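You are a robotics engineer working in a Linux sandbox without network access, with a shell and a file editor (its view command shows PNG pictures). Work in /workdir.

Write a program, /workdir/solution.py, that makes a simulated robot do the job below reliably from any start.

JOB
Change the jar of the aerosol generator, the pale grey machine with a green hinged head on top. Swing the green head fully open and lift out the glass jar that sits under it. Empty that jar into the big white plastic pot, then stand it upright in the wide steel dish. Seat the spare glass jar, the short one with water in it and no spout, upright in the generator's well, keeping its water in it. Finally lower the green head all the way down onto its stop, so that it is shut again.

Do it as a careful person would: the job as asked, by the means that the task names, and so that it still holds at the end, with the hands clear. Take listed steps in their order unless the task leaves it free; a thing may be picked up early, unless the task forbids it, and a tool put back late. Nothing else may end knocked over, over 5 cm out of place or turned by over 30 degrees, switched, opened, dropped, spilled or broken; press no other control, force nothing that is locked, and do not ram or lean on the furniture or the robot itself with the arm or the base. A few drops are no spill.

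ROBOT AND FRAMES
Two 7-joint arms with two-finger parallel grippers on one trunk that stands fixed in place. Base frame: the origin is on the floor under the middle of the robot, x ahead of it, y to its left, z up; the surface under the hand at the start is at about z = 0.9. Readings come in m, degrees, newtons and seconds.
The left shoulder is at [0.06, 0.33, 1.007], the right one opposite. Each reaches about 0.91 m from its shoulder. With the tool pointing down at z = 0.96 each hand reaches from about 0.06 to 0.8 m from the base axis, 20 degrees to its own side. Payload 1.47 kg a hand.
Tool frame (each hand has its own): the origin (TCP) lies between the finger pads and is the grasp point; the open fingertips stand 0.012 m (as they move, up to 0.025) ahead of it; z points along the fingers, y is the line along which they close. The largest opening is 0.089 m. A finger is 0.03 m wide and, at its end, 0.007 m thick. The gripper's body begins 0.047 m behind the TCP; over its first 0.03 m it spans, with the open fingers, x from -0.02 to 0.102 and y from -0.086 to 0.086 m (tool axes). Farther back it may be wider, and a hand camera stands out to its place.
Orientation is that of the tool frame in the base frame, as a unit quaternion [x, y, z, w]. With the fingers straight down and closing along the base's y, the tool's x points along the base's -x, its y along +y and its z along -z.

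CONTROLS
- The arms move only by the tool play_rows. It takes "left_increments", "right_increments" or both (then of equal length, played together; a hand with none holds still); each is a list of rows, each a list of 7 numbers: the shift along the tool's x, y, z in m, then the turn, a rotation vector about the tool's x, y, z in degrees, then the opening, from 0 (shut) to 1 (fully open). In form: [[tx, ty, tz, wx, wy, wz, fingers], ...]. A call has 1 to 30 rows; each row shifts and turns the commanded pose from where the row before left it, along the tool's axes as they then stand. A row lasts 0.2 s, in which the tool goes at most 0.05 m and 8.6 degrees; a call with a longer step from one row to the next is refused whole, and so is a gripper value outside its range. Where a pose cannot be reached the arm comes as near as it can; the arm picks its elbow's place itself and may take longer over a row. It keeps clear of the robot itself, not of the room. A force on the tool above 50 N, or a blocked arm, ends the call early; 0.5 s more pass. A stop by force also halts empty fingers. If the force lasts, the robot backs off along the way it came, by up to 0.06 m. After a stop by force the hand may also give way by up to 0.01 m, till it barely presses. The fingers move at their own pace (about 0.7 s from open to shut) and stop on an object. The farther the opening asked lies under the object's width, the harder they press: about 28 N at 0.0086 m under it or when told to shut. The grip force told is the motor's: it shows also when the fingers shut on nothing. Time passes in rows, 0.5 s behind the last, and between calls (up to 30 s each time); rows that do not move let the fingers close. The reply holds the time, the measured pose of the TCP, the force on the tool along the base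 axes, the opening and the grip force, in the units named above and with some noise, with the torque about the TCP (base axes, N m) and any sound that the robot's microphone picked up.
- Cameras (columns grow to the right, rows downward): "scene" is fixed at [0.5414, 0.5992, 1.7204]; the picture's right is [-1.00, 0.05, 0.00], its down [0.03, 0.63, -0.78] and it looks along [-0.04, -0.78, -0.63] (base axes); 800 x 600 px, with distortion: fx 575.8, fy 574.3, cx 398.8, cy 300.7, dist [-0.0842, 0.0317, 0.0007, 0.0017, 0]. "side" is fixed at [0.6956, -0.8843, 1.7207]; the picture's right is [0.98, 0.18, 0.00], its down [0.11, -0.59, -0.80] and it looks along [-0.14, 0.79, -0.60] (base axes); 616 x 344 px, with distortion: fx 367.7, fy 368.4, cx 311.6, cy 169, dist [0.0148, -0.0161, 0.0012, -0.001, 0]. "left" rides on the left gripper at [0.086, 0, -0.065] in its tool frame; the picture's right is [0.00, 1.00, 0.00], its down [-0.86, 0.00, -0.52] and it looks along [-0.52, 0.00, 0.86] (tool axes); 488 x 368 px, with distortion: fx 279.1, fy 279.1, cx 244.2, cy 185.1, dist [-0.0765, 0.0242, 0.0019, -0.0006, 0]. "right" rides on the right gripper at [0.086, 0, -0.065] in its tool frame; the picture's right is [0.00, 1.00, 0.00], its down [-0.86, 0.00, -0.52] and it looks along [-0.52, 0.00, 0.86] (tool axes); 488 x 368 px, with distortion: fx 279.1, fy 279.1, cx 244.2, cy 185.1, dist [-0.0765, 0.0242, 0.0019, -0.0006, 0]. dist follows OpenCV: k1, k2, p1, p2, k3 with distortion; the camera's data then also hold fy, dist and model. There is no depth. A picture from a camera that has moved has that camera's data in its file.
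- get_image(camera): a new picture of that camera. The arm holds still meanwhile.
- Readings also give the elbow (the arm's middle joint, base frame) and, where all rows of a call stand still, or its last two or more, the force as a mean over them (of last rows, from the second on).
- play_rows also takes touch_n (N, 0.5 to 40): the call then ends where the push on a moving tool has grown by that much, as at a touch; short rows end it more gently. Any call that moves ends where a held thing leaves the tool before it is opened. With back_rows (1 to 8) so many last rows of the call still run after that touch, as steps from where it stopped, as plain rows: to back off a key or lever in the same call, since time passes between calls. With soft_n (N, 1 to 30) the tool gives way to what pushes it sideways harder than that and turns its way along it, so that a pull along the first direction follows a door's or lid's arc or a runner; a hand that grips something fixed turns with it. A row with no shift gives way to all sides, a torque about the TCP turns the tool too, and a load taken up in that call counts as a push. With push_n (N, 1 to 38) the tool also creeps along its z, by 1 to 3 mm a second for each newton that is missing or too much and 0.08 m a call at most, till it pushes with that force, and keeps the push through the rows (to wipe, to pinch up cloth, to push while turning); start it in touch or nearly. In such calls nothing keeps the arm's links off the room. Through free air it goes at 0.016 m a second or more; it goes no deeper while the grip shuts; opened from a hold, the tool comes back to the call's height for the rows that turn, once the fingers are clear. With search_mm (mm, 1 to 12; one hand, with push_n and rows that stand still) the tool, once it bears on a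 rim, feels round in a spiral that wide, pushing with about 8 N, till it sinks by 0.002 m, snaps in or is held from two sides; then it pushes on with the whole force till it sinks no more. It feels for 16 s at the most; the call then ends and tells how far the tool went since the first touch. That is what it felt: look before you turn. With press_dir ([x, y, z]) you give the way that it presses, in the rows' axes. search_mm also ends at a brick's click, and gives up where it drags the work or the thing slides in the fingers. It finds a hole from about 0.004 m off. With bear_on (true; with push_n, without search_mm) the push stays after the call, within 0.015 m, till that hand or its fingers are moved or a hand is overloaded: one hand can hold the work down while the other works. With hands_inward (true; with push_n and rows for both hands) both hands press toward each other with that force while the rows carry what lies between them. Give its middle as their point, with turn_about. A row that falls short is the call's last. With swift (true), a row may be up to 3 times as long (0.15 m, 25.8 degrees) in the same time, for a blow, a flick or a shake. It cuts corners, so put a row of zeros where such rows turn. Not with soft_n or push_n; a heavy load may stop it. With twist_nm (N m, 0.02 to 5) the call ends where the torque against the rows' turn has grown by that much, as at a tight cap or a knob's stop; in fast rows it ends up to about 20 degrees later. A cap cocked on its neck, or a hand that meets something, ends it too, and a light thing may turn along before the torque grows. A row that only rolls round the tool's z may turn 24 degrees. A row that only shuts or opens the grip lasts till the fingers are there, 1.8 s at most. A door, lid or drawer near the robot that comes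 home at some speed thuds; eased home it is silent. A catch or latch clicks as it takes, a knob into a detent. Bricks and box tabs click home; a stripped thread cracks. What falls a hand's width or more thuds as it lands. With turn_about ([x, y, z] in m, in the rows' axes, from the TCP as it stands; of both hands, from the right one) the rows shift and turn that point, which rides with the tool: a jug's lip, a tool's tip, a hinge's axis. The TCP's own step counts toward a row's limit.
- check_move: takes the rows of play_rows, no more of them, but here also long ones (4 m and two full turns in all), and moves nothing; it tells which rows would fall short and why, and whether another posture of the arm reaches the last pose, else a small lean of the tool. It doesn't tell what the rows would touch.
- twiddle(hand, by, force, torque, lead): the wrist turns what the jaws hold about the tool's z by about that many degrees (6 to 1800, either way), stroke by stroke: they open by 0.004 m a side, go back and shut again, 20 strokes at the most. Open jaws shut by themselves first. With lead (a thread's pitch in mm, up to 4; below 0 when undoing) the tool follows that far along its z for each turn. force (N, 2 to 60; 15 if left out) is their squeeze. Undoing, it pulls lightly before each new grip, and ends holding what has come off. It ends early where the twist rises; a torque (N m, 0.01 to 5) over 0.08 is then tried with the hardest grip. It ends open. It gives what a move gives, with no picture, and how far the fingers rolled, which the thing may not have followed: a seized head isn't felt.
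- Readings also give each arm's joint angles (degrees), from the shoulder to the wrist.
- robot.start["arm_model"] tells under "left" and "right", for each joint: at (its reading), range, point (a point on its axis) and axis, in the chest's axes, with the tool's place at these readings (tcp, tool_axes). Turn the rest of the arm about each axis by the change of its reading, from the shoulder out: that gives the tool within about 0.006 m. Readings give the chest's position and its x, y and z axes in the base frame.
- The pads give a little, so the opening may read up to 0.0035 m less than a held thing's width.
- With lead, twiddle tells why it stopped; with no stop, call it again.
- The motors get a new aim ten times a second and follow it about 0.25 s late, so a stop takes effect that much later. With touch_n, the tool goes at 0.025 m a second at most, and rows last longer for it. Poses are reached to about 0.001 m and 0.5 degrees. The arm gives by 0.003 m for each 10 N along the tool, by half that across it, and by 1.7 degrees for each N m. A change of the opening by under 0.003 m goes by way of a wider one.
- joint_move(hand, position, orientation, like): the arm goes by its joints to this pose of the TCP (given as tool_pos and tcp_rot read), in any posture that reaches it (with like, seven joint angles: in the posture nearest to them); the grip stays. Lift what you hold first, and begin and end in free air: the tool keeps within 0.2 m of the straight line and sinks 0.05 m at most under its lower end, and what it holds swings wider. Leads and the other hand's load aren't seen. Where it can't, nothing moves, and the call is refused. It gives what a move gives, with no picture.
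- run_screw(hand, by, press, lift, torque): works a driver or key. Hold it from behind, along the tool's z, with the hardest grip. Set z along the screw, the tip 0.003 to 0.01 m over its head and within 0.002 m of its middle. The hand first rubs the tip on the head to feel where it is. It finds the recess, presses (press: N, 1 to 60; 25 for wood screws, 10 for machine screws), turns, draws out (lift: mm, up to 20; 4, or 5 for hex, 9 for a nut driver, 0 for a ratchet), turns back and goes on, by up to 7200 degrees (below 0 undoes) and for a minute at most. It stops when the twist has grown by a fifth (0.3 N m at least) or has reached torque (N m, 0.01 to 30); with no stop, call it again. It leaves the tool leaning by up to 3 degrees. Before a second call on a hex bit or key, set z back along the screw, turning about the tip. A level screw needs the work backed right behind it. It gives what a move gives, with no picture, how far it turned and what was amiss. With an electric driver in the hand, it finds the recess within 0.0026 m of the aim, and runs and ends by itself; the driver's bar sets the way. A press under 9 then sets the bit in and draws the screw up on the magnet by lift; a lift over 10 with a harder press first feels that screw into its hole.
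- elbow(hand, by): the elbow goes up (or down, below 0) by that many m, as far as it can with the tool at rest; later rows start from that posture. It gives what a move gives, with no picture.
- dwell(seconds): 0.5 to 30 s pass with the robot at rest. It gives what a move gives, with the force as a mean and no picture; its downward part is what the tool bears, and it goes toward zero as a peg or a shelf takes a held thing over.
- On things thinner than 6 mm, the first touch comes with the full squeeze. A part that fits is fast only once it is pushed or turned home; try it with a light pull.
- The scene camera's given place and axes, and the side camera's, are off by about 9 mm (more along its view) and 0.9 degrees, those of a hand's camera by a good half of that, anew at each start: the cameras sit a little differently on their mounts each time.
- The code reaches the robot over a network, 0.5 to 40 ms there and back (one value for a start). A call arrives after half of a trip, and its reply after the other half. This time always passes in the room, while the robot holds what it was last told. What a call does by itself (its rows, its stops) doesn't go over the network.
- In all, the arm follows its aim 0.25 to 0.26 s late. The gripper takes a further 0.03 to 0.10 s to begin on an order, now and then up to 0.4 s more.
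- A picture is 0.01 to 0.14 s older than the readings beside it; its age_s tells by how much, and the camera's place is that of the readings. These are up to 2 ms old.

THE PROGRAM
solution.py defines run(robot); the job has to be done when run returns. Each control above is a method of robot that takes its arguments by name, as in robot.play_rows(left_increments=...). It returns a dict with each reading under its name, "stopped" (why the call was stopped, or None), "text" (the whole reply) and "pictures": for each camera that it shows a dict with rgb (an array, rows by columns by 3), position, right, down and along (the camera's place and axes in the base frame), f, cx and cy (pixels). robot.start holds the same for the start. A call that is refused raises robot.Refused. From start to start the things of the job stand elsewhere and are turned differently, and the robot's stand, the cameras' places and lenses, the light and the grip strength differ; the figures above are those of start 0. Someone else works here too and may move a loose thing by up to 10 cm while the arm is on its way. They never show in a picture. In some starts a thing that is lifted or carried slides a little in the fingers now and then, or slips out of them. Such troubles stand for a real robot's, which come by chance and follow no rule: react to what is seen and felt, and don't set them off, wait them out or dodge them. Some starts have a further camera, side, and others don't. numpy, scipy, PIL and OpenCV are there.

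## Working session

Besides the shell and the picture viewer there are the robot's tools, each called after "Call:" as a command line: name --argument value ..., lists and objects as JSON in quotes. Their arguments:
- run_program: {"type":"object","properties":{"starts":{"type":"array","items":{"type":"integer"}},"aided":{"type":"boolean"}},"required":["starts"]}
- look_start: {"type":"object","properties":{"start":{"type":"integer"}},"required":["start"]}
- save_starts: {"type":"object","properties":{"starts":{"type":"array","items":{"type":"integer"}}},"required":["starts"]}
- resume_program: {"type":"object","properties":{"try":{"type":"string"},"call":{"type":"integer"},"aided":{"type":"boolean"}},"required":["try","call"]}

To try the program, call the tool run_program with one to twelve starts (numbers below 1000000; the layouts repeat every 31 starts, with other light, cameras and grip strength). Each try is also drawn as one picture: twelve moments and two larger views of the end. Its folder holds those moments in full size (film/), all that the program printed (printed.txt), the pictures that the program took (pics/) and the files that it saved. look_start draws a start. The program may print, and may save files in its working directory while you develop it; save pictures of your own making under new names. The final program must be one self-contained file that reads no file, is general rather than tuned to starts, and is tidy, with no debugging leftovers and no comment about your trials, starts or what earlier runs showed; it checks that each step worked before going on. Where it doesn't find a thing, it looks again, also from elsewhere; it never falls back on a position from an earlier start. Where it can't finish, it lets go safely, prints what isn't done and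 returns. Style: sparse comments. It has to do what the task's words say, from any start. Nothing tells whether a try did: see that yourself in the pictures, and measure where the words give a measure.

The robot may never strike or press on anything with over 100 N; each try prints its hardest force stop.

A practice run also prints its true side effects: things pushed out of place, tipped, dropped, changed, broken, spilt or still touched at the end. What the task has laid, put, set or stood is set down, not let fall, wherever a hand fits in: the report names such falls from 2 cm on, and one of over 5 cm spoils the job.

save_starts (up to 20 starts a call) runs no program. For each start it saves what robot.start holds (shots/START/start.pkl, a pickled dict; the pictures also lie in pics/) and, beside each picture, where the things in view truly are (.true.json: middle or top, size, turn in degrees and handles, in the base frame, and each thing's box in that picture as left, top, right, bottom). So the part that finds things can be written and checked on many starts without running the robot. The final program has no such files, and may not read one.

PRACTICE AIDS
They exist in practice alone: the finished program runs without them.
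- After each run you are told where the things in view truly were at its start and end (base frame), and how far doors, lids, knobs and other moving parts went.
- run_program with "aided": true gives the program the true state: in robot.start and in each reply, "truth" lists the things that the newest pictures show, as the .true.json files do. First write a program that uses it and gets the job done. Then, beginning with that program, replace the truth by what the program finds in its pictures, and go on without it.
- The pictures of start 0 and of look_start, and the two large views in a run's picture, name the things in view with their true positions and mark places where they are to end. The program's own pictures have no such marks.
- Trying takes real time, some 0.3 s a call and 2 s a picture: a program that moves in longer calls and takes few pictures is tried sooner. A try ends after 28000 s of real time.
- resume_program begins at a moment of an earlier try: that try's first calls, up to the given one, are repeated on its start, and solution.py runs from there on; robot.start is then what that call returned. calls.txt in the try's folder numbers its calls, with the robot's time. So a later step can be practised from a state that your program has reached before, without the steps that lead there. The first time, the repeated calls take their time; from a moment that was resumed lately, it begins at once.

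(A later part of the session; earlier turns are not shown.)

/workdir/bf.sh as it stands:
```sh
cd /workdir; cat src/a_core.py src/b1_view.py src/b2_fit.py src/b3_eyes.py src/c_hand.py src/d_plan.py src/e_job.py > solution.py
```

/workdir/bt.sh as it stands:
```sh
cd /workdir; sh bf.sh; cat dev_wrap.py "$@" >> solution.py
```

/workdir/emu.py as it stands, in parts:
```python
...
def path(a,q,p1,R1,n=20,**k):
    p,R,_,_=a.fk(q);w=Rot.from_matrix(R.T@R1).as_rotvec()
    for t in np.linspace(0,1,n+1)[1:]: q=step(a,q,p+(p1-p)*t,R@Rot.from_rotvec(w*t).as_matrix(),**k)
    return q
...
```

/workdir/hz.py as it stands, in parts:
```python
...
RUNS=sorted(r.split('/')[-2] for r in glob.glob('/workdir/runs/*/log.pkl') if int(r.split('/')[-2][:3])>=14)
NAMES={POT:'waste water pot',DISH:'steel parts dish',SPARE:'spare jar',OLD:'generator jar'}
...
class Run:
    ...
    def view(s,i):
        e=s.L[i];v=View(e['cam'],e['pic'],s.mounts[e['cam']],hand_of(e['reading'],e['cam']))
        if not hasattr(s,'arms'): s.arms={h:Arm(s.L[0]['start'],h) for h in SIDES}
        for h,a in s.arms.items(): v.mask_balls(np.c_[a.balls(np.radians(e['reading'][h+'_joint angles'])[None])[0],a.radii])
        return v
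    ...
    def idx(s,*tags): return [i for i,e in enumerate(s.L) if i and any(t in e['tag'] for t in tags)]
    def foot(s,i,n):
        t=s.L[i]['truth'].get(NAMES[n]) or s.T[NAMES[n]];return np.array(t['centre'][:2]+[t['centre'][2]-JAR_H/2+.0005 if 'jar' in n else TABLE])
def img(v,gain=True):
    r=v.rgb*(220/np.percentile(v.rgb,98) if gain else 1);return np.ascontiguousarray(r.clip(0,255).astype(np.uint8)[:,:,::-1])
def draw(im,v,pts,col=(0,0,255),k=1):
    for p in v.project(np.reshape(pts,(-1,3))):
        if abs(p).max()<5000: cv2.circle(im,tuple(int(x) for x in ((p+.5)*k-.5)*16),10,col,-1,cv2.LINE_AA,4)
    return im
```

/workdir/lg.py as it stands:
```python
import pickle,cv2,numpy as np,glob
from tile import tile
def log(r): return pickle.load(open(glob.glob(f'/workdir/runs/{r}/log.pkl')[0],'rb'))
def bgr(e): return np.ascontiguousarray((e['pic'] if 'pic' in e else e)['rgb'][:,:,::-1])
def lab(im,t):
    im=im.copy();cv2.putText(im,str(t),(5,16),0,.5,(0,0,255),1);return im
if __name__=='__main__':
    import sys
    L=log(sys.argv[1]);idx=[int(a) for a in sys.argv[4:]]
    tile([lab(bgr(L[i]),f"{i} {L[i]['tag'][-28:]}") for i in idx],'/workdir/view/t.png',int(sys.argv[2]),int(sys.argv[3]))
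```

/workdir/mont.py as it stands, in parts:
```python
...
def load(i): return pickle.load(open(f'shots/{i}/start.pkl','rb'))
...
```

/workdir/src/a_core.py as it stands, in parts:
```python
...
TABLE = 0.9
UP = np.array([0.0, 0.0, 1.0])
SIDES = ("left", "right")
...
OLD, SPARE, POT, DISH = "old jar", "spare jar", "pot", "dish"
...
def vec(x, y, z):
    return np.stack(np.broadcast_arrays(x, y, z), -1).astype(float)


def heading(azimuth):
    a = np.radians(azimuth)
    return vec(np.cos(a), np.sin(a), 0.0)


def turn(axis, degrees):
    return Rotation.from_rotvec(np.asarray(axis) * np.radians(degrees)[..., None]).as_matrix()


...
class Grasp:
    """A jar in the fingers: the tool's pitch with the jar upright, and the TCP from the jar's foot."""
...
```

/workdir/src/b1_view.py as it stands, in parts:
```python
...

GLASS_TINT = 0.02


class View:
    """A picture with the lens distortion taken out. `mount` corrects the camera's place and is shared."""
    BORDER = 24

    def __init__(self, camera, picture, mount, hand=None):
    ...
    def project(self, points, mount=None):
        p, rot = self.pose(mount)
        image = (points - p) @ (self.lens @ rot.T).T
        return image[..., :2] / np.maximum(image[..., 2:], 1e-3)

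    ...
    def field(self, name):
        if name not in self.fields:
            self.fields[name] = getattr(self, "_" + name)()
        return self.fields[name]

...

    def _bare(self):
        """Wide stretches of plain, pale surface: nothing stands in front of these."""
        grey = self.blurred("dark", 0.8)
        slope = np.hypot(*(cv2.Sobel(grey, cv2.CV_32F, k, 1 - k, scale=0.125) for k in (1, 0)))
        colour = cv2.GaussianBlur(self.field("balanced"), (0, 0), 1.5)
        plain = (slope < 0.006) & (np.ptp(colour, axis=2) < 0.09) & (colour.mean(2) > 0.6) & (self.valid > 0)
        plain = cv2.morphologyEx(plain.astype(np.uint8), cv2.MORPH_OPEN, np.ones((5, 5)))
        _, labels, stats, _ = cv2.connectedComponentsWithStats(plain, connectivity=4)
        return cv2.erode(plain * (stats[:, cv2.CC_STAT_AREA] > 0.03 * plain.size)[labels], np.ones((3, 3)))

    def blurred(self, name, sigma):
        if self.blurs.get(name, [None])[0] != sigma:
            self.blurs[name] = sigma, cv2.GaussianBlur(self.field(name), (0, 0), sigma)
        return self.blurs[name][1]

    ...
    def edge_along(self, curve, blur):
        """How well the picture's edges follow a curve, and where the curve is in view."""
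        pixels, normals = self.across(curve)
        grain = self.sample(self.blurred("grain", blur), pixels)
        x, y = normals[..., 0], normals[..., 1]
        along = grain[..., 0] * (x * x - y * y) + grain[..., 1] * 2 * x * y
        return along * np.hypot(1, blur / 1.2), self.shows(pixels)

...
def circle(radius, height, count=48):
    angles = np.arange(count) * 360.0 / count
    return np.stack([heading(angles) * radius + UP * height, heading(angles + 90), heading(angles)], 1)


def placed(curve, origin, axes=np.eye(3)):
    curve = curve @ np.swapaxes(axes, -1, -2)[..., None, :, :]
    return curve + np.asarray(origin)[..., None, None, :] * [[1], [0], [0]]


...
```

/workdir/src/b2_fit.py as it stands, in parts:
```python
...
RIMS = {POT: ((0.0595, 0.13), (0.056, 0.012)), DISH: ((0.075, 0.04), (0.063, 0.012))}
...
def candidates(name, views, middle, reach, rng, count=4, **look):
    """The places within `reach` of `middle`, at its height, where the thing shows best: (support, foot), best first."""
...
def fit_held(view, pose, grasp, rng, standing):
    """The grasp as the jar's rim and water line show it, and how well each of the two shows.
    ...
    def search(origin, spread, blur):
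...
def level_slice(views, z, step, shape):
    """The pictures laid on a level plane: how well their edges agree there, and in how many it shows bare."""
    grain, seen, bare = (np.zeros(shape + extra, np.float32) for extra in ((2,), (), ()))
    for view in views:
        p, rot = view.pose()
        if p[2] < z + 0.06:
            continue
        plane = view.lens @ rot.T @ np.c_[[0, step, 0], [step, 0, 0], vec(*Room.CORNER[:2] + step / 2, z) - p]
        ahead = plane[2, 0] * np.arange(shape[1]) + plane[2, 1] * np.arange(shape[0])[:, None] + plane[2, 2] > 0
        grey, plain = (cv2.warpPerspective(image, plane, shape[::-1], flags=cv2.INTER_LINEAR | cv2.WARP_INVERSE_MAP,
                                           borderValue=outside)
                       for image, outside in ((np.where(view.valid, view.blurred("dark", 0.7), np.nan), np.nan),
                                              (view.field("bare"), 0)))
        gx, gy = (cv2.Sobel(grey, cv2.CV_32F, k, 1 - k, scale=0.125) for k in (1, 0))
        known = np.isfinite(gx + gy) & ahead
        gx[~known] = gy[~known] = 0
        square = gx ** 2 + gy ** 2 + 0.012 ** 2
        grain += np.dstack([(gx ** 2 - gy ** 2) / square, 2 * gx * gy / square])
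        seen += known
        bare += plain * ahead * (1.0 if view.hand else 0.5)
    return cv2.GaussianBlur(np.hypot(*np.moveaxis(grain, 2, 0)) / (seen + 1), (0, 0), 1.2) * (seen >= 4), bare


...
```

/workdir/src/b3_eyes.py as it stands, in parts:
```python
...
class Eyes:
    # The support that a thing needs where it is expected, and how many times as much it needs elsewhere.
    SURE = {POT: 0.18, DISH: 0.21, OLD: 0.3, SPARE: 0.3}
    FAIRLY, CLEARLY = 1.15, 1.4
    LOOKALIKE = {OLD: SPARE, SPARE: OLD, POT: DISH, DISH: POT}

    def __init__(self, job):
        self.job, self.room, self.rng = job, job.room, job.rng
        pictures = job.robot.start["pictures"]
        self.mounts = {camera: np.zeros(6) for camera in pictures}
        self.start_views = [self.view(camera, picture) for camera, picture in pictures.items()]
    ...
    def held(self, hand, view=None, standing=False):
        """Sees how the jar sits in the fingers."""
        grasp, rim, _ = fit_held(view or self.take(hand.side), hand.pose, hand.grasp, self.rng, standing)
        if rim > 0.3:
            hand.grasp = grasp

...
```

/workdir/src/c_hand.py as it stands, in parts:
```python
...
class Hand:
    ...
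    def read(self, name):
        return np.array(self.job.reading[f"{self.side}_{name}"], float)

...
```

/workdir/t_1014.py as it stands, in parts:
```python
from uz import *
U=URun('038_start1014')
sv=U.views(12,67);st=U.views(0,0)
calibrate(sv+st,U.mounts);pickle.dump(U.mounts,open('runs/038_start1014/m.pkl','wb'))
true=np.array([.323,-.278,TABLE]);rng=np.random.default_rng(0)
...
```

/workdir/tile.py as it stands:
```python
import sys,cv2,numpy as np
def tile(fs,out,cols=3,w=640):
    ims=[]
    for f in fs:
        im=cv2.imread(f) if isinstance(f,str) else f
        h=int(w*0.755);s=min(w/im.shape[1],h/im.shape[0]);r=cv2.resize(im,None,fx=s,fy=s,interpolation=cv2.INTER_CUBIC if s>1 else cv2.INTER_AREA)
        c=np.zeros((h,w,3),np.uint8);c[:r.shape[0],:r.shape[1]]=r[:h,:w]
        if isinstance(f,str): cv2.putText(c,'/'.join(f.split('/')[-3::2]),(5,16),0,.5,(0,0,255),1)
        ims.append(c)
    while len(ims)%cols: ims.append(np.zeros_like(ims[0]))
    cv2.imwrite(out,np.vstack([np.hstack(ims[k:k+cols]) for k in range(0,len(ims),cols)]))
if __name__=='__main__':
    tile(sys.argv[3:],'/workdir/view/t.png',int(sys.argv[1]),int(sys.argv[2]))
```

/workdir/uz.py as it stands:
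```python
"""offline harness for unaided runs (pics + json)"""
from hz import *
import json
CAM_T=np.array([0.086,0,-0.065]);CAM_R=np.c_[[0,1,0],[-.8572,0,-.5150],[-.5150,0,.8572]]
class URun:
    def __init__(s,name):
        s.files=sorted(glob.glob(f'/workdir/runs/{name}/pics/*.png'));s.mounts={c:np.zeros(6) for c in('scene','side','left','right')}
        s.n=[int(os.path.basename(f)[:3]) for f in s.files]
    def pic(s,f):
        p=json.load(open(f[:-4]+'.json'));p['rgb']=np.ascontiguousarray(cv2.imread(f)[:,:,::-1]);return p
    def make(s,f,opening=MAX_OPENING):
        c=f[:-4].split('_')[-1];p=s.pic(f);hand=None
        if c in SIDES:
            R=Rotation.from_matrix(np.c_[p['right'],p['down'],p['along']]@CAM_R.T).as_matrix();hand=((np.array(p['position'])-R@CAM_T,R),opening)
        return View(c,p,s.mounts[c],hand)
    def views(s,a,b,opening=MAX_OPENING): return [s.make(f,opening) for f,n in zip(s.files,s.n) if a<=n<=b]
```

```bash
cd /workdir && cat > t_1014b.py <<'E'
from uz import *
U=URun('038_start1014')
for c,m in pickle.load(open('runs/038_start1014/m.pkl','rb')).items(): U.mounts[c][:]=m
true=np.array([.3243,-.279,TABLE]);false=true+[.011,-.035,0]
ims=[]
for a in (141,146):
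    V=U.views(a,a+2,0.066)
    for v in V:
        print(a,v.camera,[[[round(float(x),2) for x in (lambda s,n:((s*n).sum()/(n.sum()+1e-9),n.mean()))(*v.edge_along(placed(circle(*r,48),p),1.0))] for r in RIMS[DISH]] for p in (true,false)])
        k=2 if v.hand else 4
        im=cv2.resize(img(v),None,fx=k,fy=k,interpolation=cv2.INTER_CUBIC)
        for r in RIMS[DISH]:
            draw(im,v,circle(*r,24)[:,0]+true,(0,255,0),k);draw(im,v,circle(*r,24)[:,0]+false,(0,0,255),k)
        c=(v.project((true+false)/2+[0,0,.025])*k).astype(int);h=260 if v.hand else 220
        im=cv2.copyMakeBorder(im,h,h,h,h,0)[c[1]:c[1]+2*h,c[0]:c[0]+2*h]
        ims.append(lab(im,f'{a} {v.camera}'))
tile(ims,'/workdir/view/t.png',3,440)
E
timeout 560 python t_1014b.py
```

```text
141 right [[[0.36, 0.88], [0.61, 1.0]], [[0.02, 1.0], [0.14, 1.0]]]
141 scene [[[0.45, 1.0], [0.39, 1.0]], [[0.37, 1.0], [0.41, 1.0]]]
141 side [[[0.52, 1.0], [0.34, 1.0]], [[0.56, 1.0], [0.4, 1.0]]]
146 right [[[0.35, 0.23], [0.44, 0.31]], [[0.01, 0.48], [0.15, 0.6]]]
146 scene [[[0.34, 1.0], [0.23, 1.0]], [[0.33, 1.0], [0.36, 1.0]]]
146 side [[[0.28, 1.0], [0.22, 1.0]], [[0.5, 1.0], [0.46, 1.0]]]
```

View /workdir/view/t.png

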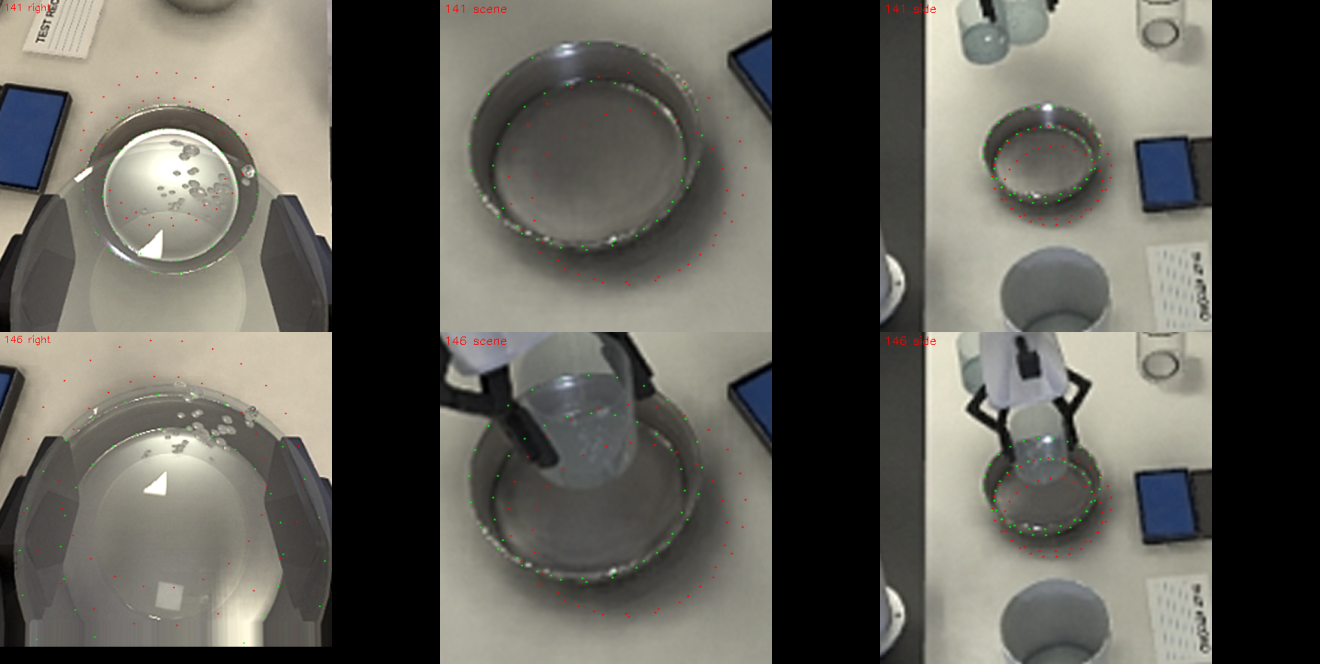

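```bash
cd /workdir
cp -r src src_bak_ctx7; cat t_m.py; cat t_sm.py; python - <<'E'
from hz import *
print(len(RUNS),RUNS[:8]); print([r for r in RUNS if not os.path.exists(f'runs/{r}/mounts.pkl')])
E
free -g | head -2; nproc
```

```text
"""support at the true place / best false place / support left at a place 8 cm off, for every find"""
from hz import *
rng=np.random.default_rng(0);S={}
for r in sys.argv[1:] or [r for r in RUNS if int(r[:3])>=17 and r!='020_start8']:
    R=Run(r);L=R.L;look=0
    for i in R.idx('find'):
        e=L[i]
        if e['cam'] not in SIDES: continue
        n=POT if 'empty' in e['tag'] else DISH if 'dish.still' in e['tag'] else e['jar'];V=[R.view(i)]
        k=i+1
        while k<len(L) and 'take_fixed' in L[k]['tag'] and 'find' in L[k]['tag']: V.append(R.view(k));k+=1
        f=R.foot(i,n);w=None if n==OLD and e['emptied'] else WATER_LEVEL
        a,p=candidates(n,V,f,(.004,.004),rng,1,water=w)[0];b=max([s for s,q in candidates(n,V,f,(.12,.12),rng,water=w) if np.linalg.norm(q-f)>.012]+[0])
        c=max(candidates(n,V,f+heading(rng.uniform(0,360))*rng.uniform(.04,.1),(.004,.004),rng,1,water=w)[0][0] for _ in range(3))
        near=np.linalg.norm((V[0].hand[0][0]-f)[:2])<.07
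        S.setdefault((n,'well' if in_well(f) else 'dish' if f[2]>.905 else '',bool(near)),[]).append((a,b,c,a-b,np.linalg.norm(p-f)*1e3))
for k,v in sorted(S.items()): v=np.array(v);print(k,len(v),'true min %.2f med %.2f | false max %.2f | stale max %.2f | margin min %.2f | err max %.1f'%(v[:,0].min(),np.median(v[:,0]),v[:,1].max(),v[:,2].max(),v[:,3].min(),v[:,4].max()))
"""survey margins: true score / best false, with and without start views and side camera"""
from hz import *
rng=np.random.default_rng(0);S={}
for r in sys.argv[1:] or [r for r in RUNS if int(r[:3])>=22 and os.path.exists(f'runs/{r}/mounts.pkl')]:
    R=Run(r);V=R.survey();V=[v for v in V if v.camera!='side'];out=[]
    for n in (POT,DISH,SPARE):
        f=R.foot(1,n);c=candidates(n,V,vec(R.W[0]-.29,R.W[1],.9),(.32,.66),rng,5)
        t=[s for s,q in c if np.linalg.norm(q-f)<.01];others=[R.foot(1,m) for m in (POT,DISH) if m!=n]
        fl=[(s,q) for s,q in c if np.linalg.norm(q-f)>.01 and min(np.linalg.norm(q-o) for o in others)>.05]
        fo=[s for s,q in c if min(np.linalg.norm(q-o) for o in others)<=.05]
        out.append('%s %.2f/%.2f/%.2f x%.2f'%(n[:3],max(t+[0]),fl[0][0] if fl else 0,max(fo+[0]),f[0]))
    print(r,' | '.join(out),flush=True)
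109 ['014_start12', '014_start22', '015_start13', '015_start27', '015_start29', '015_start4', '015_start6', '015_start9']
[]
               total        used        free      shared  buff/cache   available
Mem:               3           0           3           0           0           3
2
```

```bash
cd /workdir && cat > t_gr.py <<'E'
"""grain variants on pot/dish finds: python t_gr.py part nparts variants.. -> view/gr_*.pkl"""
from hz import *
import hz
cv2.setNumThreads(1)
def make(sig,k):
    def _grain(self):
        def slopes(s):
            grey=cv2.GaussianBlur(self.field("dark"),(0,0),s)
            return [cv2.Sobel(grey,cv2.CV_32F,i,1-i,scale=0.125) for i in (1,0)]
        gx,gy=slopes(.8);square=gx**2+gy**2
        floor=(k*np.median(np.sqrt(square)))**2
        sharp=(np.sqrt(square)-np.hypot(*slopes(sig))).clip(0)**2 if sig else square
        crest=sharp/(cv2.dilate(sharp,np.ones((5,5)))+floor)
        return np.dstack([gx**2-gy**2,2*gx*gy])*(crest/(square+1e-12))[...,None]
    return _grain
VAR={'old':(0,3),'s3k3':(3,3),'s3k2':(3,2),'s2k2':(2,2),'s2k15':(2,1.5),'s4k2':(4,2.5)}
def measure(n,V,f,rng):
    a,p=candidates(n,V,f,(.004,.004),rng,1)[0];c=candidates(n,V,f,(.12,.12),rng)
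    fl=[(s,q) for s,q in c if np.linalg.norm(q-f)>.012]+[(0,f)]
    return a,fl[0][0],np.linalg.norm(fl[0][1]-f)*1e3,np.linalg.norm(p-f)*1e3,float(any(np.linalg.norm(q-f)<.008 for s,q in c))
def reset(V,var):
    View._grain=make(*VAR[var])
    for v in V: v.fields.pop('grain',None);v.blurs.pop('grain',None)
if __name__=='__main__':
    part,parts=int(sys.argv[1]),int(sys.argv[2]);rng=np.random.default_rng(0);out=[]
    for r in [r for r in RUNS if int(r[:3])>=22][::-1][part::parts]:
        R=Run(r);L=R.L
        for i in R.idx('still_there'):
            e=L[i]
            if e['cam'] not in SIDES: continue
            n=POT if 'empty' in e['tag'] else DISH;V=[R.view(i)];k=i+1
            while k<len(L) and 'take_fixed' in L[k]['tag'] and 'find' in L[k]['tag']: V.append(R.view(k));k+=1
            f=R.foot(i,n);near=bool(np.linalg.norm((V[0].hand[0][0]-f)[:2])<.09)
            for var in sys.argv[3:]:
                reset(V,var);out.append((r,i,n,near,var,*measure(n,V,f,rng)))
        pickle.dump(out,open(f'view/gr_{part}.pkl','wb'))
E
cat > t_gr2.py <<'E'
from uz import *
import t_gr
from t_gr import reset,measure,VAR
U=URun('038_start1014')
for c,m in pickle.load(open('runs/038_start1014/m.pkl','rb')).items(): U.mounts[c][:]=m
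true=np.array([.3243,-.279,TABLE]);rng=np.random.default_rng(0)
for a in (141,146,152,157):
    V=U.views(a,a+2,0.066);t=time.time()
    for var in VAR:
        reset(V,var);print(a,var,np.round(measure(DISH,V,true,rng),2),end=' | ')
    print(time.time()-t)
E
timeout 500 python t_gr2.py
```

```text
141 old [ 0.39  0.29 34.77  0.34  1.  ] | 141 s3k3 [  0.33   0.09 148.45   0.32   1.  ] | 141 s3k2 [  0.33   0.09 148.37   0.29   1.  ] | 141 s2k2 [  0.31   0.08 148.71   0.31   1.  ] | 141 s2k15 [  0.31   0.08 148.52   0.36   1.  ] | 141 s4k2 [  0.34   0.1  148.59   0.29   1.  ] | 0.9844324588775635
146 old [ 0.25  0.3  36.2   0.35  0.  ] | 146 s3k3 [  0.2    0.08 168.29   0.36   1.  ] | 146 s3k2 [  0.21   0.08 168.3    0.3    1.  ] | 146 s2k2 [  0.2    0.08 168.37   0.43   1.  ] | 146 s2k15 [  0.2    0.08 167.99   0.37   1.  ] | 146 s4k2 [  0.21   0.09 158.48   0.43   1.  ] | 1.008648157119751
152 old [ 0.38  0.31 37.46  0.07  1.  ] | 152 s3k3 [  0.31   0.09 148.27   0.06   1.  ] | 152 s3k2 [  0.32   0.09 148.32   0.06   1.  ] | 152 s2k2 [  0.3    0.08 148.45   0.04   1.  ] | 152 s2k15 [  0.31   0.08 148.51   0.11   1.  ] | 152 s4k2 [  0.33   0.06 146.96   0.08   1.  ] | 0.9331457614898682
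157 old [ 0.22  0.25 38.33  0.89  0.  ] | 157 s3k3 [  0.19   0.08 141.     0.76   1.  ] | 157 s3k2 [  0.2    0.09 154.85   0.77   1.  ] | 157 s2k2 [  0.19   0.08 139.7    0.88   1.  ] | 157 s2k15 [  0.19   0.08 140.91   0.95   1.  ] | 157 s4k2 [  0.19   0.1  155.27   0.6    1.  ] | 0.9704811573028564
```

```bash
cd /workdir && (OMP_NUM_THREADS=1 OPENBLAS_NUM_THREADS=1 python t_gr.py 0 2 old s3k2 s4k2 s2k2 & OMP_NUM_THREADS=1 OPENBLAS_NUM_THREADS=1 python t_gr.py 1 2 old s3k2 s4k2 s2k2; wait); cat > t_gr3.py <<'E'
import pickle,glob,numpy as np
rows=sum((pickle.load(open(f,'rb')) for f in glob.glob('view/gr_*.pkl')),[])
S={}
for r in rows: S.setdefault((r[2],r[3],r[4]),[]).append(r)
for k,v in sorted(S.items()):
    a=np.array([x[5:] for x in v]);w=np.argmin(a[:,0]-a[:,1])
    print(k,len(v),'true min %.2f p5 %.2f med %.2f | false max %.2f p95 %.2f | margin min %.2f p5 %.2f | err max %.1f | missed in wide %d | worst'%(a[:,0].min(),np.percentile(a[:,0],5),np.median(a[:,0]),a[:,1].max(),np.percentile(a[:,1],95),(a[:,0]-a[:,1]).min(),np.percentile(a[:,0]-a[:,1],5),a[:,3].max(),(a[:,4]==0).sum()),v[w][:2],round(a[w,2]))
E
python t_gr3.py
```

```text
('dish', False, 'old') 64 true min 0.31 p5 0.35 med 0.41 | false max 0.23 p95 0.18 | margin min 0.13 p5 0.23 | err max 3.2 | missed in wide 0 | worst ('025_start102', 27) 45
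('dish', False, 's2k2') 64 true min 0.22 p5 0.26 med 0.31 | false max 0.14 p95 0.09 | margin min 0.11 p5 0.19 | err max 3.0 | missed in wide 0 | worst ('031_start1005', 31) 141
('dish', False, 's3k2') 64 true min 0.24 p5 0.29 med 0.33 | false max 0.16 p95 0.10 | margin min 0.12 p5 0.21 | err max 3.0 | missed in wide 0 | worst ('031_start1005', 31) 141
('dish', False, 's4k2') 64 true min 0.25 p5 0.30 med 0.35 | false max 0.17 p95 0.11 | margin min 0.12 p5 0.21 | err max 3.1 | missed in wide 0 | worst ('031_start1005', 31) 141
('dish', True, 'old') 94 true min 0.25 p5 0.29 med 0.35 | false max 0.32 p95 0.26 | margin min -0.04 p5 0.09 | err max 5.0 | missed in wide 3 | worst ('036_start237', 30) 40
('dish', True, 's2k2') 94 true min 0.19 p5 0.20 med 0.26 | false max 0.15 p95 0.09 | margin min 0.09 p5 0.14 | err max 4.5 | missed in wide 0 | worst ('026_start107', 26) 154
('dish', True, 's3k2') 94 true min 0.21 p5 0.23 med 0.28 | false max 0.17 p95 0.10 | margin min 0.09 p5 0.15 | err max 4.6 | missed in wide 0 | worst ('031_start1005', 34) 142
('dish', True, 's4k2') 94 true min 0.21 p5 0.24 med 0.30 | false max 0.18 p95 0.12 | margin min 0.09 p5 0.15 | err max 4.7 | missed in wide 0 | worst ('031_start1005', 34) 143
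('pot', False, 'old') 79 true min 0.24 p5 0.27 med 0.34 | false max 0.15 p95 0.13 | margin min 0.13 p5 0.16 | err max 2.7 | missed in wide 0 | worst ('037_start245', 24) 46
('pot', False, 's2k2') 79 true min 0.16 p5 0.19 med 0.23 | false max 0.11 p95 0.08 | margin min 0.10 p5 0.13 | err max 2.5 | missed in wide 0 | worst ('037_start245', 24) 99
('pot', False, 's3k2') 79 true min 0.19 p5 0.21 med 0.26 | false max 0.12 p95 0.08 | margin min 0.12 p5 0.15 | err max 2.5 | missed in wide 0 | worst ('037_start245', 24) 99
('pot', False, 's4k2') 79 true min 0.19 p5 0.22 med 0.28 | false max 0.13 p95 0.08 | margin min 0.13 p5 0.15 | err max 2.7 | missed in wide 0 | worst ('037_start245', 24) 100
('pot', True, 'old') 79 true min 0.23 p5 0.24 med 0.29 | false max 0.16 p95 0.14 | margin min 0.12 p5 0.14 | err max 5.5 | missed in wide 0 | worst ('031_start207', 26) 52
('pot', True, 's2k2') 79 true min 0.15 p5 0.15 med 0.19 | false max 0.12 p95 0.08 | margin min 0.07 p5 0.09 | err max 5.3 | missed in wide 0 | worst ('025_start54', 22) 163
('pot', True, 's3k2') 79 true min 0.16 p5 0.18 med 0.22 | false max 0.11 p95 0.09 | margin min 0.10 p5 0.11 | err max 5.3 | missed in wide 0 | worst ('026_start106', 20) 112
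('pot', True, 's4k2') 79 true min 0.18 p5 0.19 med 0.23 | false max 0.12 p95 0.09 | margin min 0.10 p5 0.12 | err max 5.5 | missed in wide 0 | worst ('026_start106', 20) 107
```

```bash
cd /workdir && python - <<'E'
p='src/b1_view.py';s=open(p).read()
old=s[s.index("    def _grain(self):"):s.index("    def _bare(self):")]
new='''    def _grain(self):
        """Which way sharp edges run, as cosine and sine of twice their angle; faint and strong ones count alike."""
        (gx, gy), wide = (slopes(cv2.GaussianBlur(self.field("dark"), (0, 0), sigma)) for sigma in (0.8, 4.0))
        slope = np.hypot(gx, gy)
        # A shadow's soft edge is just as steep in the blurred picture.
        sharp = (slope - np.hypot(*wide)).clip(0) ** 2
        crest = sharp / (cv2.dilate(sharp, np.ones((5, 5))) + (2.5 * np.median(slope)) ** 2 + 1e-12)
        return np.dstack([gx ** 2 - gy ** 2, 2 * gx * gy]) * (crest / (slope ** 2 + 1e-12))[..., None]

'''
s=s.replace(old,new)
old='''        grey = self.blurred("dark", 0.8)
        slope = np.hypot(*(cv2.Sobel(grey, cv2.CV_32F, k, 1 - k, scale=0.125) for k in (1, 0)))
'''
assert old in s
s=s.replace(old,'''        slope = np.hypot(*slopes(self.blurred("dark", 0.8)))
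''')
s=s.replace('''GLASS_TINT = 0.02

''','''GLASS_TINT = 0.02


def slopes(grey):
    return [cv2.Sobel(grey, cv2.CV_32F, k, 1 - k, scale=0.125) for k in (1, 0)]

''')
open(p,'w').write(s)
p='src/b2_fit.py';s=open(p).read()
old="gx, gy = (cv2.Sobel(grey, cv2.CV_32F, k, 1 - k, scale=0.125) for k in (1, 0))"
assert old in s
open(p,'w').write(s.replace(old,"gx, gy = slopes(grey)"))
E
cat > t_gs.py <<'E'
"""survey margins and held fit, old/new grain: python t_gs.py part nparts"""
from hz import *
NEW=View._grain
from t_gr import make
OLDG=make(0,3)
def reset(V,g):
    View._grain=g
    for v in V: v.fields.pop('grain',None);v.blurs.pop('grain',None)
part,parts=int(sys.argv[1]),int(sys.argv[2]);rng=np.random.default_rng(0);out=[];held=[]
for r in [r for r in RUNS if int(r[:3])>=22][::-1][part::parts]:
    R=Run(r);A=[R.view(i) for i in R.idx('look_round') if i<R.ns]
    for noside in (0,1):
        V=[v for v in A if not(noside and v.camera=='side')]
        for var,g in (('old',OLDG),('new',NEW))[:2] if noside else (('new',NEW),):
            reset(V,g)
            for n in (POT,DISH):
                f=R.foot(1,n);o=R.foot(1,POT if n==DISH else DISH);c=candidates(n,V,vec(R.W[0]-.25,R.W[1],.9),(.28,.66),rng,5)
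                t=[(s,np.linalg.norm(q-f)) for s,q in c if np.linalg.norm(q-f)<.01]+[(0,0)]
                fl=[s for s,q in c if np.linalg.norm(q-f)>.01 and np.linalg.norm(q-o)>.05]+[0];fo=[s for s,q in c if np.linalg.norm(q-o)<=.05]+[0]
                out.append((r,n,noside,var,t[0][0],fl[0],fo[0],t[0][1]*1e3))
    del A,V
    for i in R.idx('lift.held','shows_water','stand_in_dish.held','over_well.held')[::2]+R.idx('shows_water'):
        e=R.L[i]
        if not e['grasp']: continue
        v=R.view(i);t=e['truth'][NAMES[e['jar']]]
        for var,g in (('old',OLDG),('new',NEW)):
            reset([v],g);gr,rim,water=fit_held(v,v.hand[0],Grasp(**e['grasp']),rng,False)
            p,rot=v.hand[0];az=np.degrees(np.arctan2(rot[0,1],-rot[1,1]));tilt=np.degrees(np.arctan2(-rot[2,2],rot[:,2]@heading(az)))-gr.pitch
            d=p-turn(heading(az+90),tilt)@(gr.ahead*heading(az)+(gr.height-.0393)*UP)-t['centre']
            full=not(e['jar']==OLD and(e['emptied'] or 'shows_water' in e['tag']))
            held.append((r,i,var,full,rim,water,np.linalg.norm(d[:2])*1e3,abs(d[2])*1e3,abs(abs(tilt)-t['tilt'])))
    pickle.dump((out,held),open(f'view/gs_{part}.pkl','wb'))
E
cat > t_gs2.py <<'E'
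import pickle,glob,numpy as np
D=[pickle.load(open(f,'rb')) for f in glob.glob('view/gs_*.pkl')]
S={}
for r in sum((d[0] for d in D),[]): S.setdefault(r[1:4],[]).append(r)
for k,v in sorted(S.items()):
    a=np.array([x[4:] for x in v]);w=np.argmin(a[:,0])
    print(k,len(v),'true min %.2f p5 %.2f med %.2f | false max %.2f p95 %.2f | at lookalike max %.2f | margin min %.2f | err max %.1f'%(a[:,0].min(),np.percentile(a[:,0],5),np.median(a[:,0]),a[:,1].max(),np.percentile(a[:,1],95),a[:,2].max(),(a[:,0]-a[:,1]).min(),a[:,3].max()),v[w][0])
S={}
for r in sum((d[1] for d in D),[]): S.setdefault(r[2:4],[]).append(r)
for k,v in sorted(S.items()):
    a=np.array([x[4:] for x in v]);print(k,len(v),'rim min/p5/med',np.percentile(a[:,0],[0,5,50]).round(2),'water min/p5/p95/max',np.percentile(a[:,1],[0,5,95,100]).round(2),'err xy,z,tilt p95',np.percentile(a[:,2:],95,axis=0).round(1),'max',a[:,2:].max(0).round(1))
E
(OMP_NUM_THREADS=1 OPENBLAS_NUM_THREADS=1 python t_gs.py 0 2 & OMP_NUM_THREADS=1 OPENBLAS_NUM_THREADS=1 python t_gs.py 1 2; wait); python t_gs2.py
```

```text
('dish', 0, 'new') 79 true min 0.34 p5 0.35 med 0.40 | false max 0.15 p95 0.15 | at lookalike max 0.18 | margin min 0.21 | err max 2.6 023_start21
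('dish', 1, 'new') 79 true min 0.34 p5 0.35 med 0.41 | false max 0.15 p95 0.15 | at lookalike max 0.21 | margin min 0.21 | err max 2.8 026_start106
('dish', 1, 'old') 79 true min 0.39 p5 0.43 med 0.48 | false max 0.31 p95 0.29 | at lookalike max 0.32 | margin min 0.17 | err max 2.8 031_start1005
('pot', 0, 'new') 79 true min 0.26 p5 0.30 med 0.35 | false max 0.20 p95 0.11 | at lookalike max 0.17 | margin min 0.16 | err max 2.6 031_start1005
('pot', 1, 'new') 79 true min 0.27 p5 0.31 med 0.36 | false max 0.20 p95 0.16 | at lookalike max 0.18 | margin min 0.12 | err max 2.5 031_start1005
('pot', 1, 'old') 79 true min 0.35 p5 0.37 med 0.44 | false max 0.22 p95 0.18 | at lookalike max 0.25 | margin min 0.18 | err max 2.6 031_start1005
('new', False) 159 rim min/p5/med [0.5  0.61 0.77] water min/p5/p95/max [0.02 0.04 0.28 0.69] err xy,z,tilt p95 [4.5 3.  8.9] max [ 6.6  4.6 13.9]
('new', True) 232 rim min/p5/med [0.33 0.64 0.79] water min/p5/p95/max [0.29 0.87 1.07 1.12] err xy,z,tilt p95 [1.7 2.4 1.1] max [ 8.5 25.3 51.1]
('old', False) 159 rim min/p5/med [0.62 0.65 0.81] water min/p5/p95/max [0.01 0.05 0.29 0.72] err xy,z,tilt p95 [4.5 2.8 9.8] max [ 6.5  4.6 13.8]
('old', True) 232 rim min/p5/med [0.35 0.68 0.84] water min/p5/p95/max [0.3  0.88 1.1  1.15] err xy,z,tilt p95 [1.7 2.4 1. ] max [ 8.5 25.4 51.1]
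```

```bash
cd /workdir && sed -i 's/SURE = {POT: 0.18, DISH: 0.21,/SURE = {POT: 0.15, DISH: 0.16,/' src/b3_eyes.py && grep -n "SURE = " src/b3_eyes.py
python - <<'E'
import pickle,glob,numpy as np
from lg import log
D=sum((pickle.load(open(f,'rb'))[1] for f in glob.glob('view/gs_*.pkl')),[])
bad=[r for r in D if r[2]=='new' and (r[8]>4 or (not r[3] and r[5]>.4) or (r[3] and r[5]<.6) or r[7]>5)]
from collections import Counter
C=Counter();last=None
for r in sorted(set(bad)):
    if r[0]!=last: L=log(r[0]);last=r[0]
    tag=L[r[1]]['tag'];C[tag[-28:]]+=1
    if 'shows_water' not in tag or r[5]>.4: print(r[0],r[1],tag,r[3],np.round(r[4:],2))
print(C)
E
```

```text
7:    SURE = {POT: 0.15, DISH: 0.16, OLD: 0.3, SPARE: 0.3}
022_start18 25 handle.stand_in_dish.held.take False [0.79 0.69 0.65 1.02 0.14]
022_start2 25 handle.stand_in_dish.held.take False [0.75 0.52 1.64 0.31 0.86]
022_start4 25 handle.stand_in_dish.held.take False [0.8  0.44 0.46 0.91 0.69]
022_start8 17 handle.lift.held.take True [ 0.33  0.29  8.48 25.33 51.12]
022_start9 25 handle.stand_in_dish.held.take False [0.73 0.5  0.94 0.76 0.24]
029_start131 17 handle.lift.held.take True [0.79 0.71 1.33 9.43 4.3 ]
029_start131 40 handle.stand_in_dish.held.take False [0.58 0.52 0.95 0.36 0.21]
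033_start216 37 handle.lift.held.take True [0.86 0.54 0.46 0.9  0.6 ]
Counter({'andle.empty.shows_water.take': 45, 'ndle.stand_in_dish.held.take': 5, 'handle.lift.held.take': 3})
```

```bash
cd /workdir && sed -n '157,172p' runs/038_start1009/calls.txt; python - <<'E'
import glob,cv2,os
from tile import tile
from lg import lab
F=sorted(glob.glob('runs/038_start1009/pics/*.png'))
print([os.path.basename(f)[:-4] for f in F[38:]])
E
```

```text
157 317.7 s get_image
158 318.6 s play_rows
159 318.6 s get_image
160 321.1 s play_rows
161 322.7 s play_rows
162 322.7 s get_image
163 324.8 s play_rows
164 326.3 s play_rows
165 328.2 s play_rows
166 331.1 s play_rows
167 331.9 s elbow
168 334.2 s play_rows
169 335.9 s elbow
170 335.9 s get_image
171 335.9 s get_image
172 339.8 s play_rows
['165_left', '169_left', '171_left', '177_left', '185_left', '187_left', '190_left', '199_scene', '200_side', '205_left', '210_left', '216_left', '221_left', '231_right', '236_right', '242_right', '247_right', '258_left', '260_left', '263_left', '265_left', '267_left', '271_left', '272_left', '274_left', '280_left', '286_left', '288_left', '309_left']
```

View /workdir/runs/038_start1009/film.png

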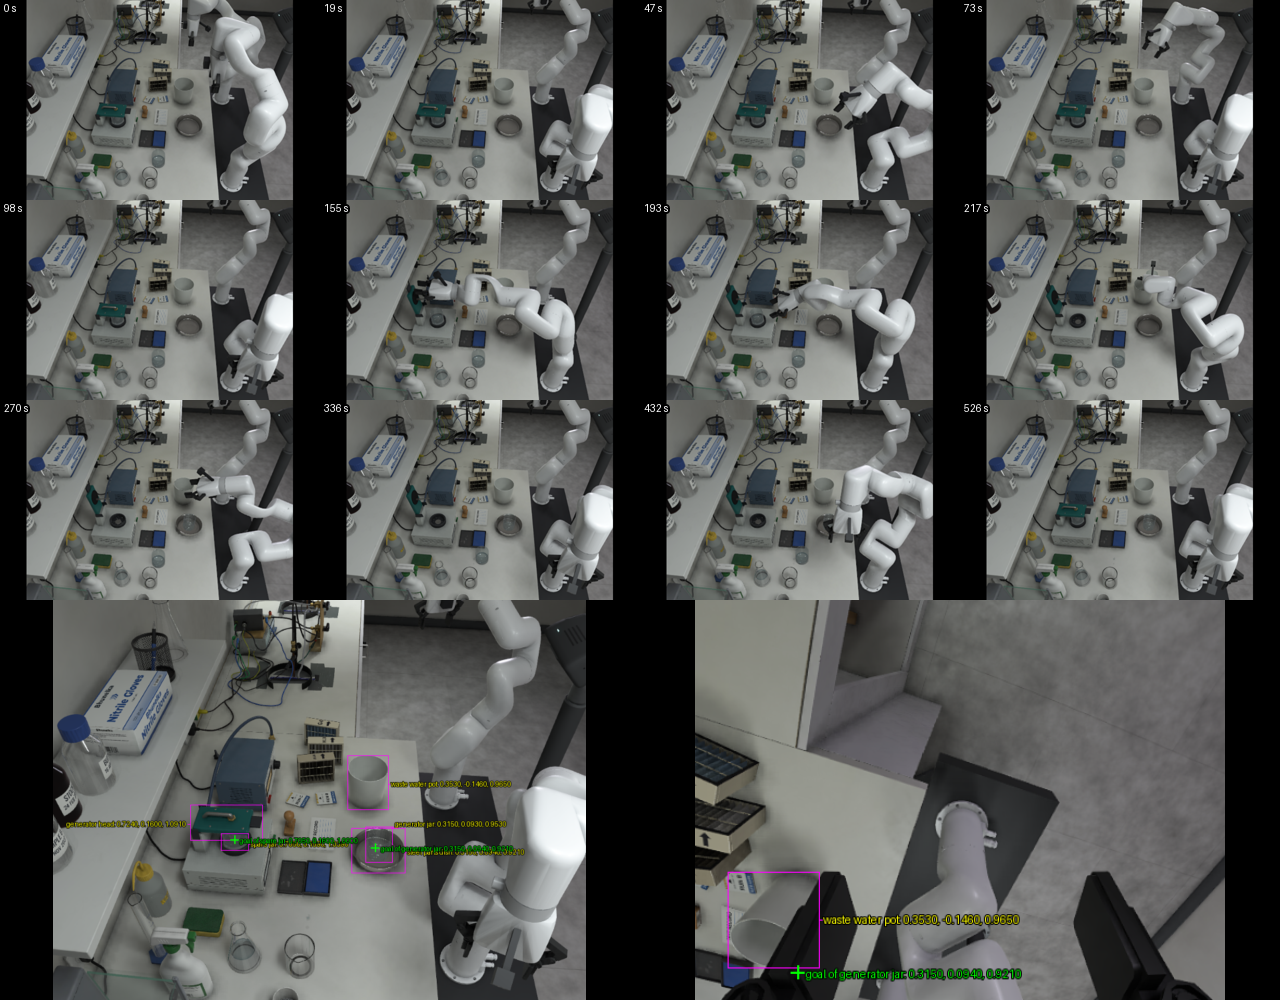

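```bash
cd /workdir && sh bt.sh && python -c "import ast;ast.parse(open('solution.py').read())"
```

```text
(no output)
```

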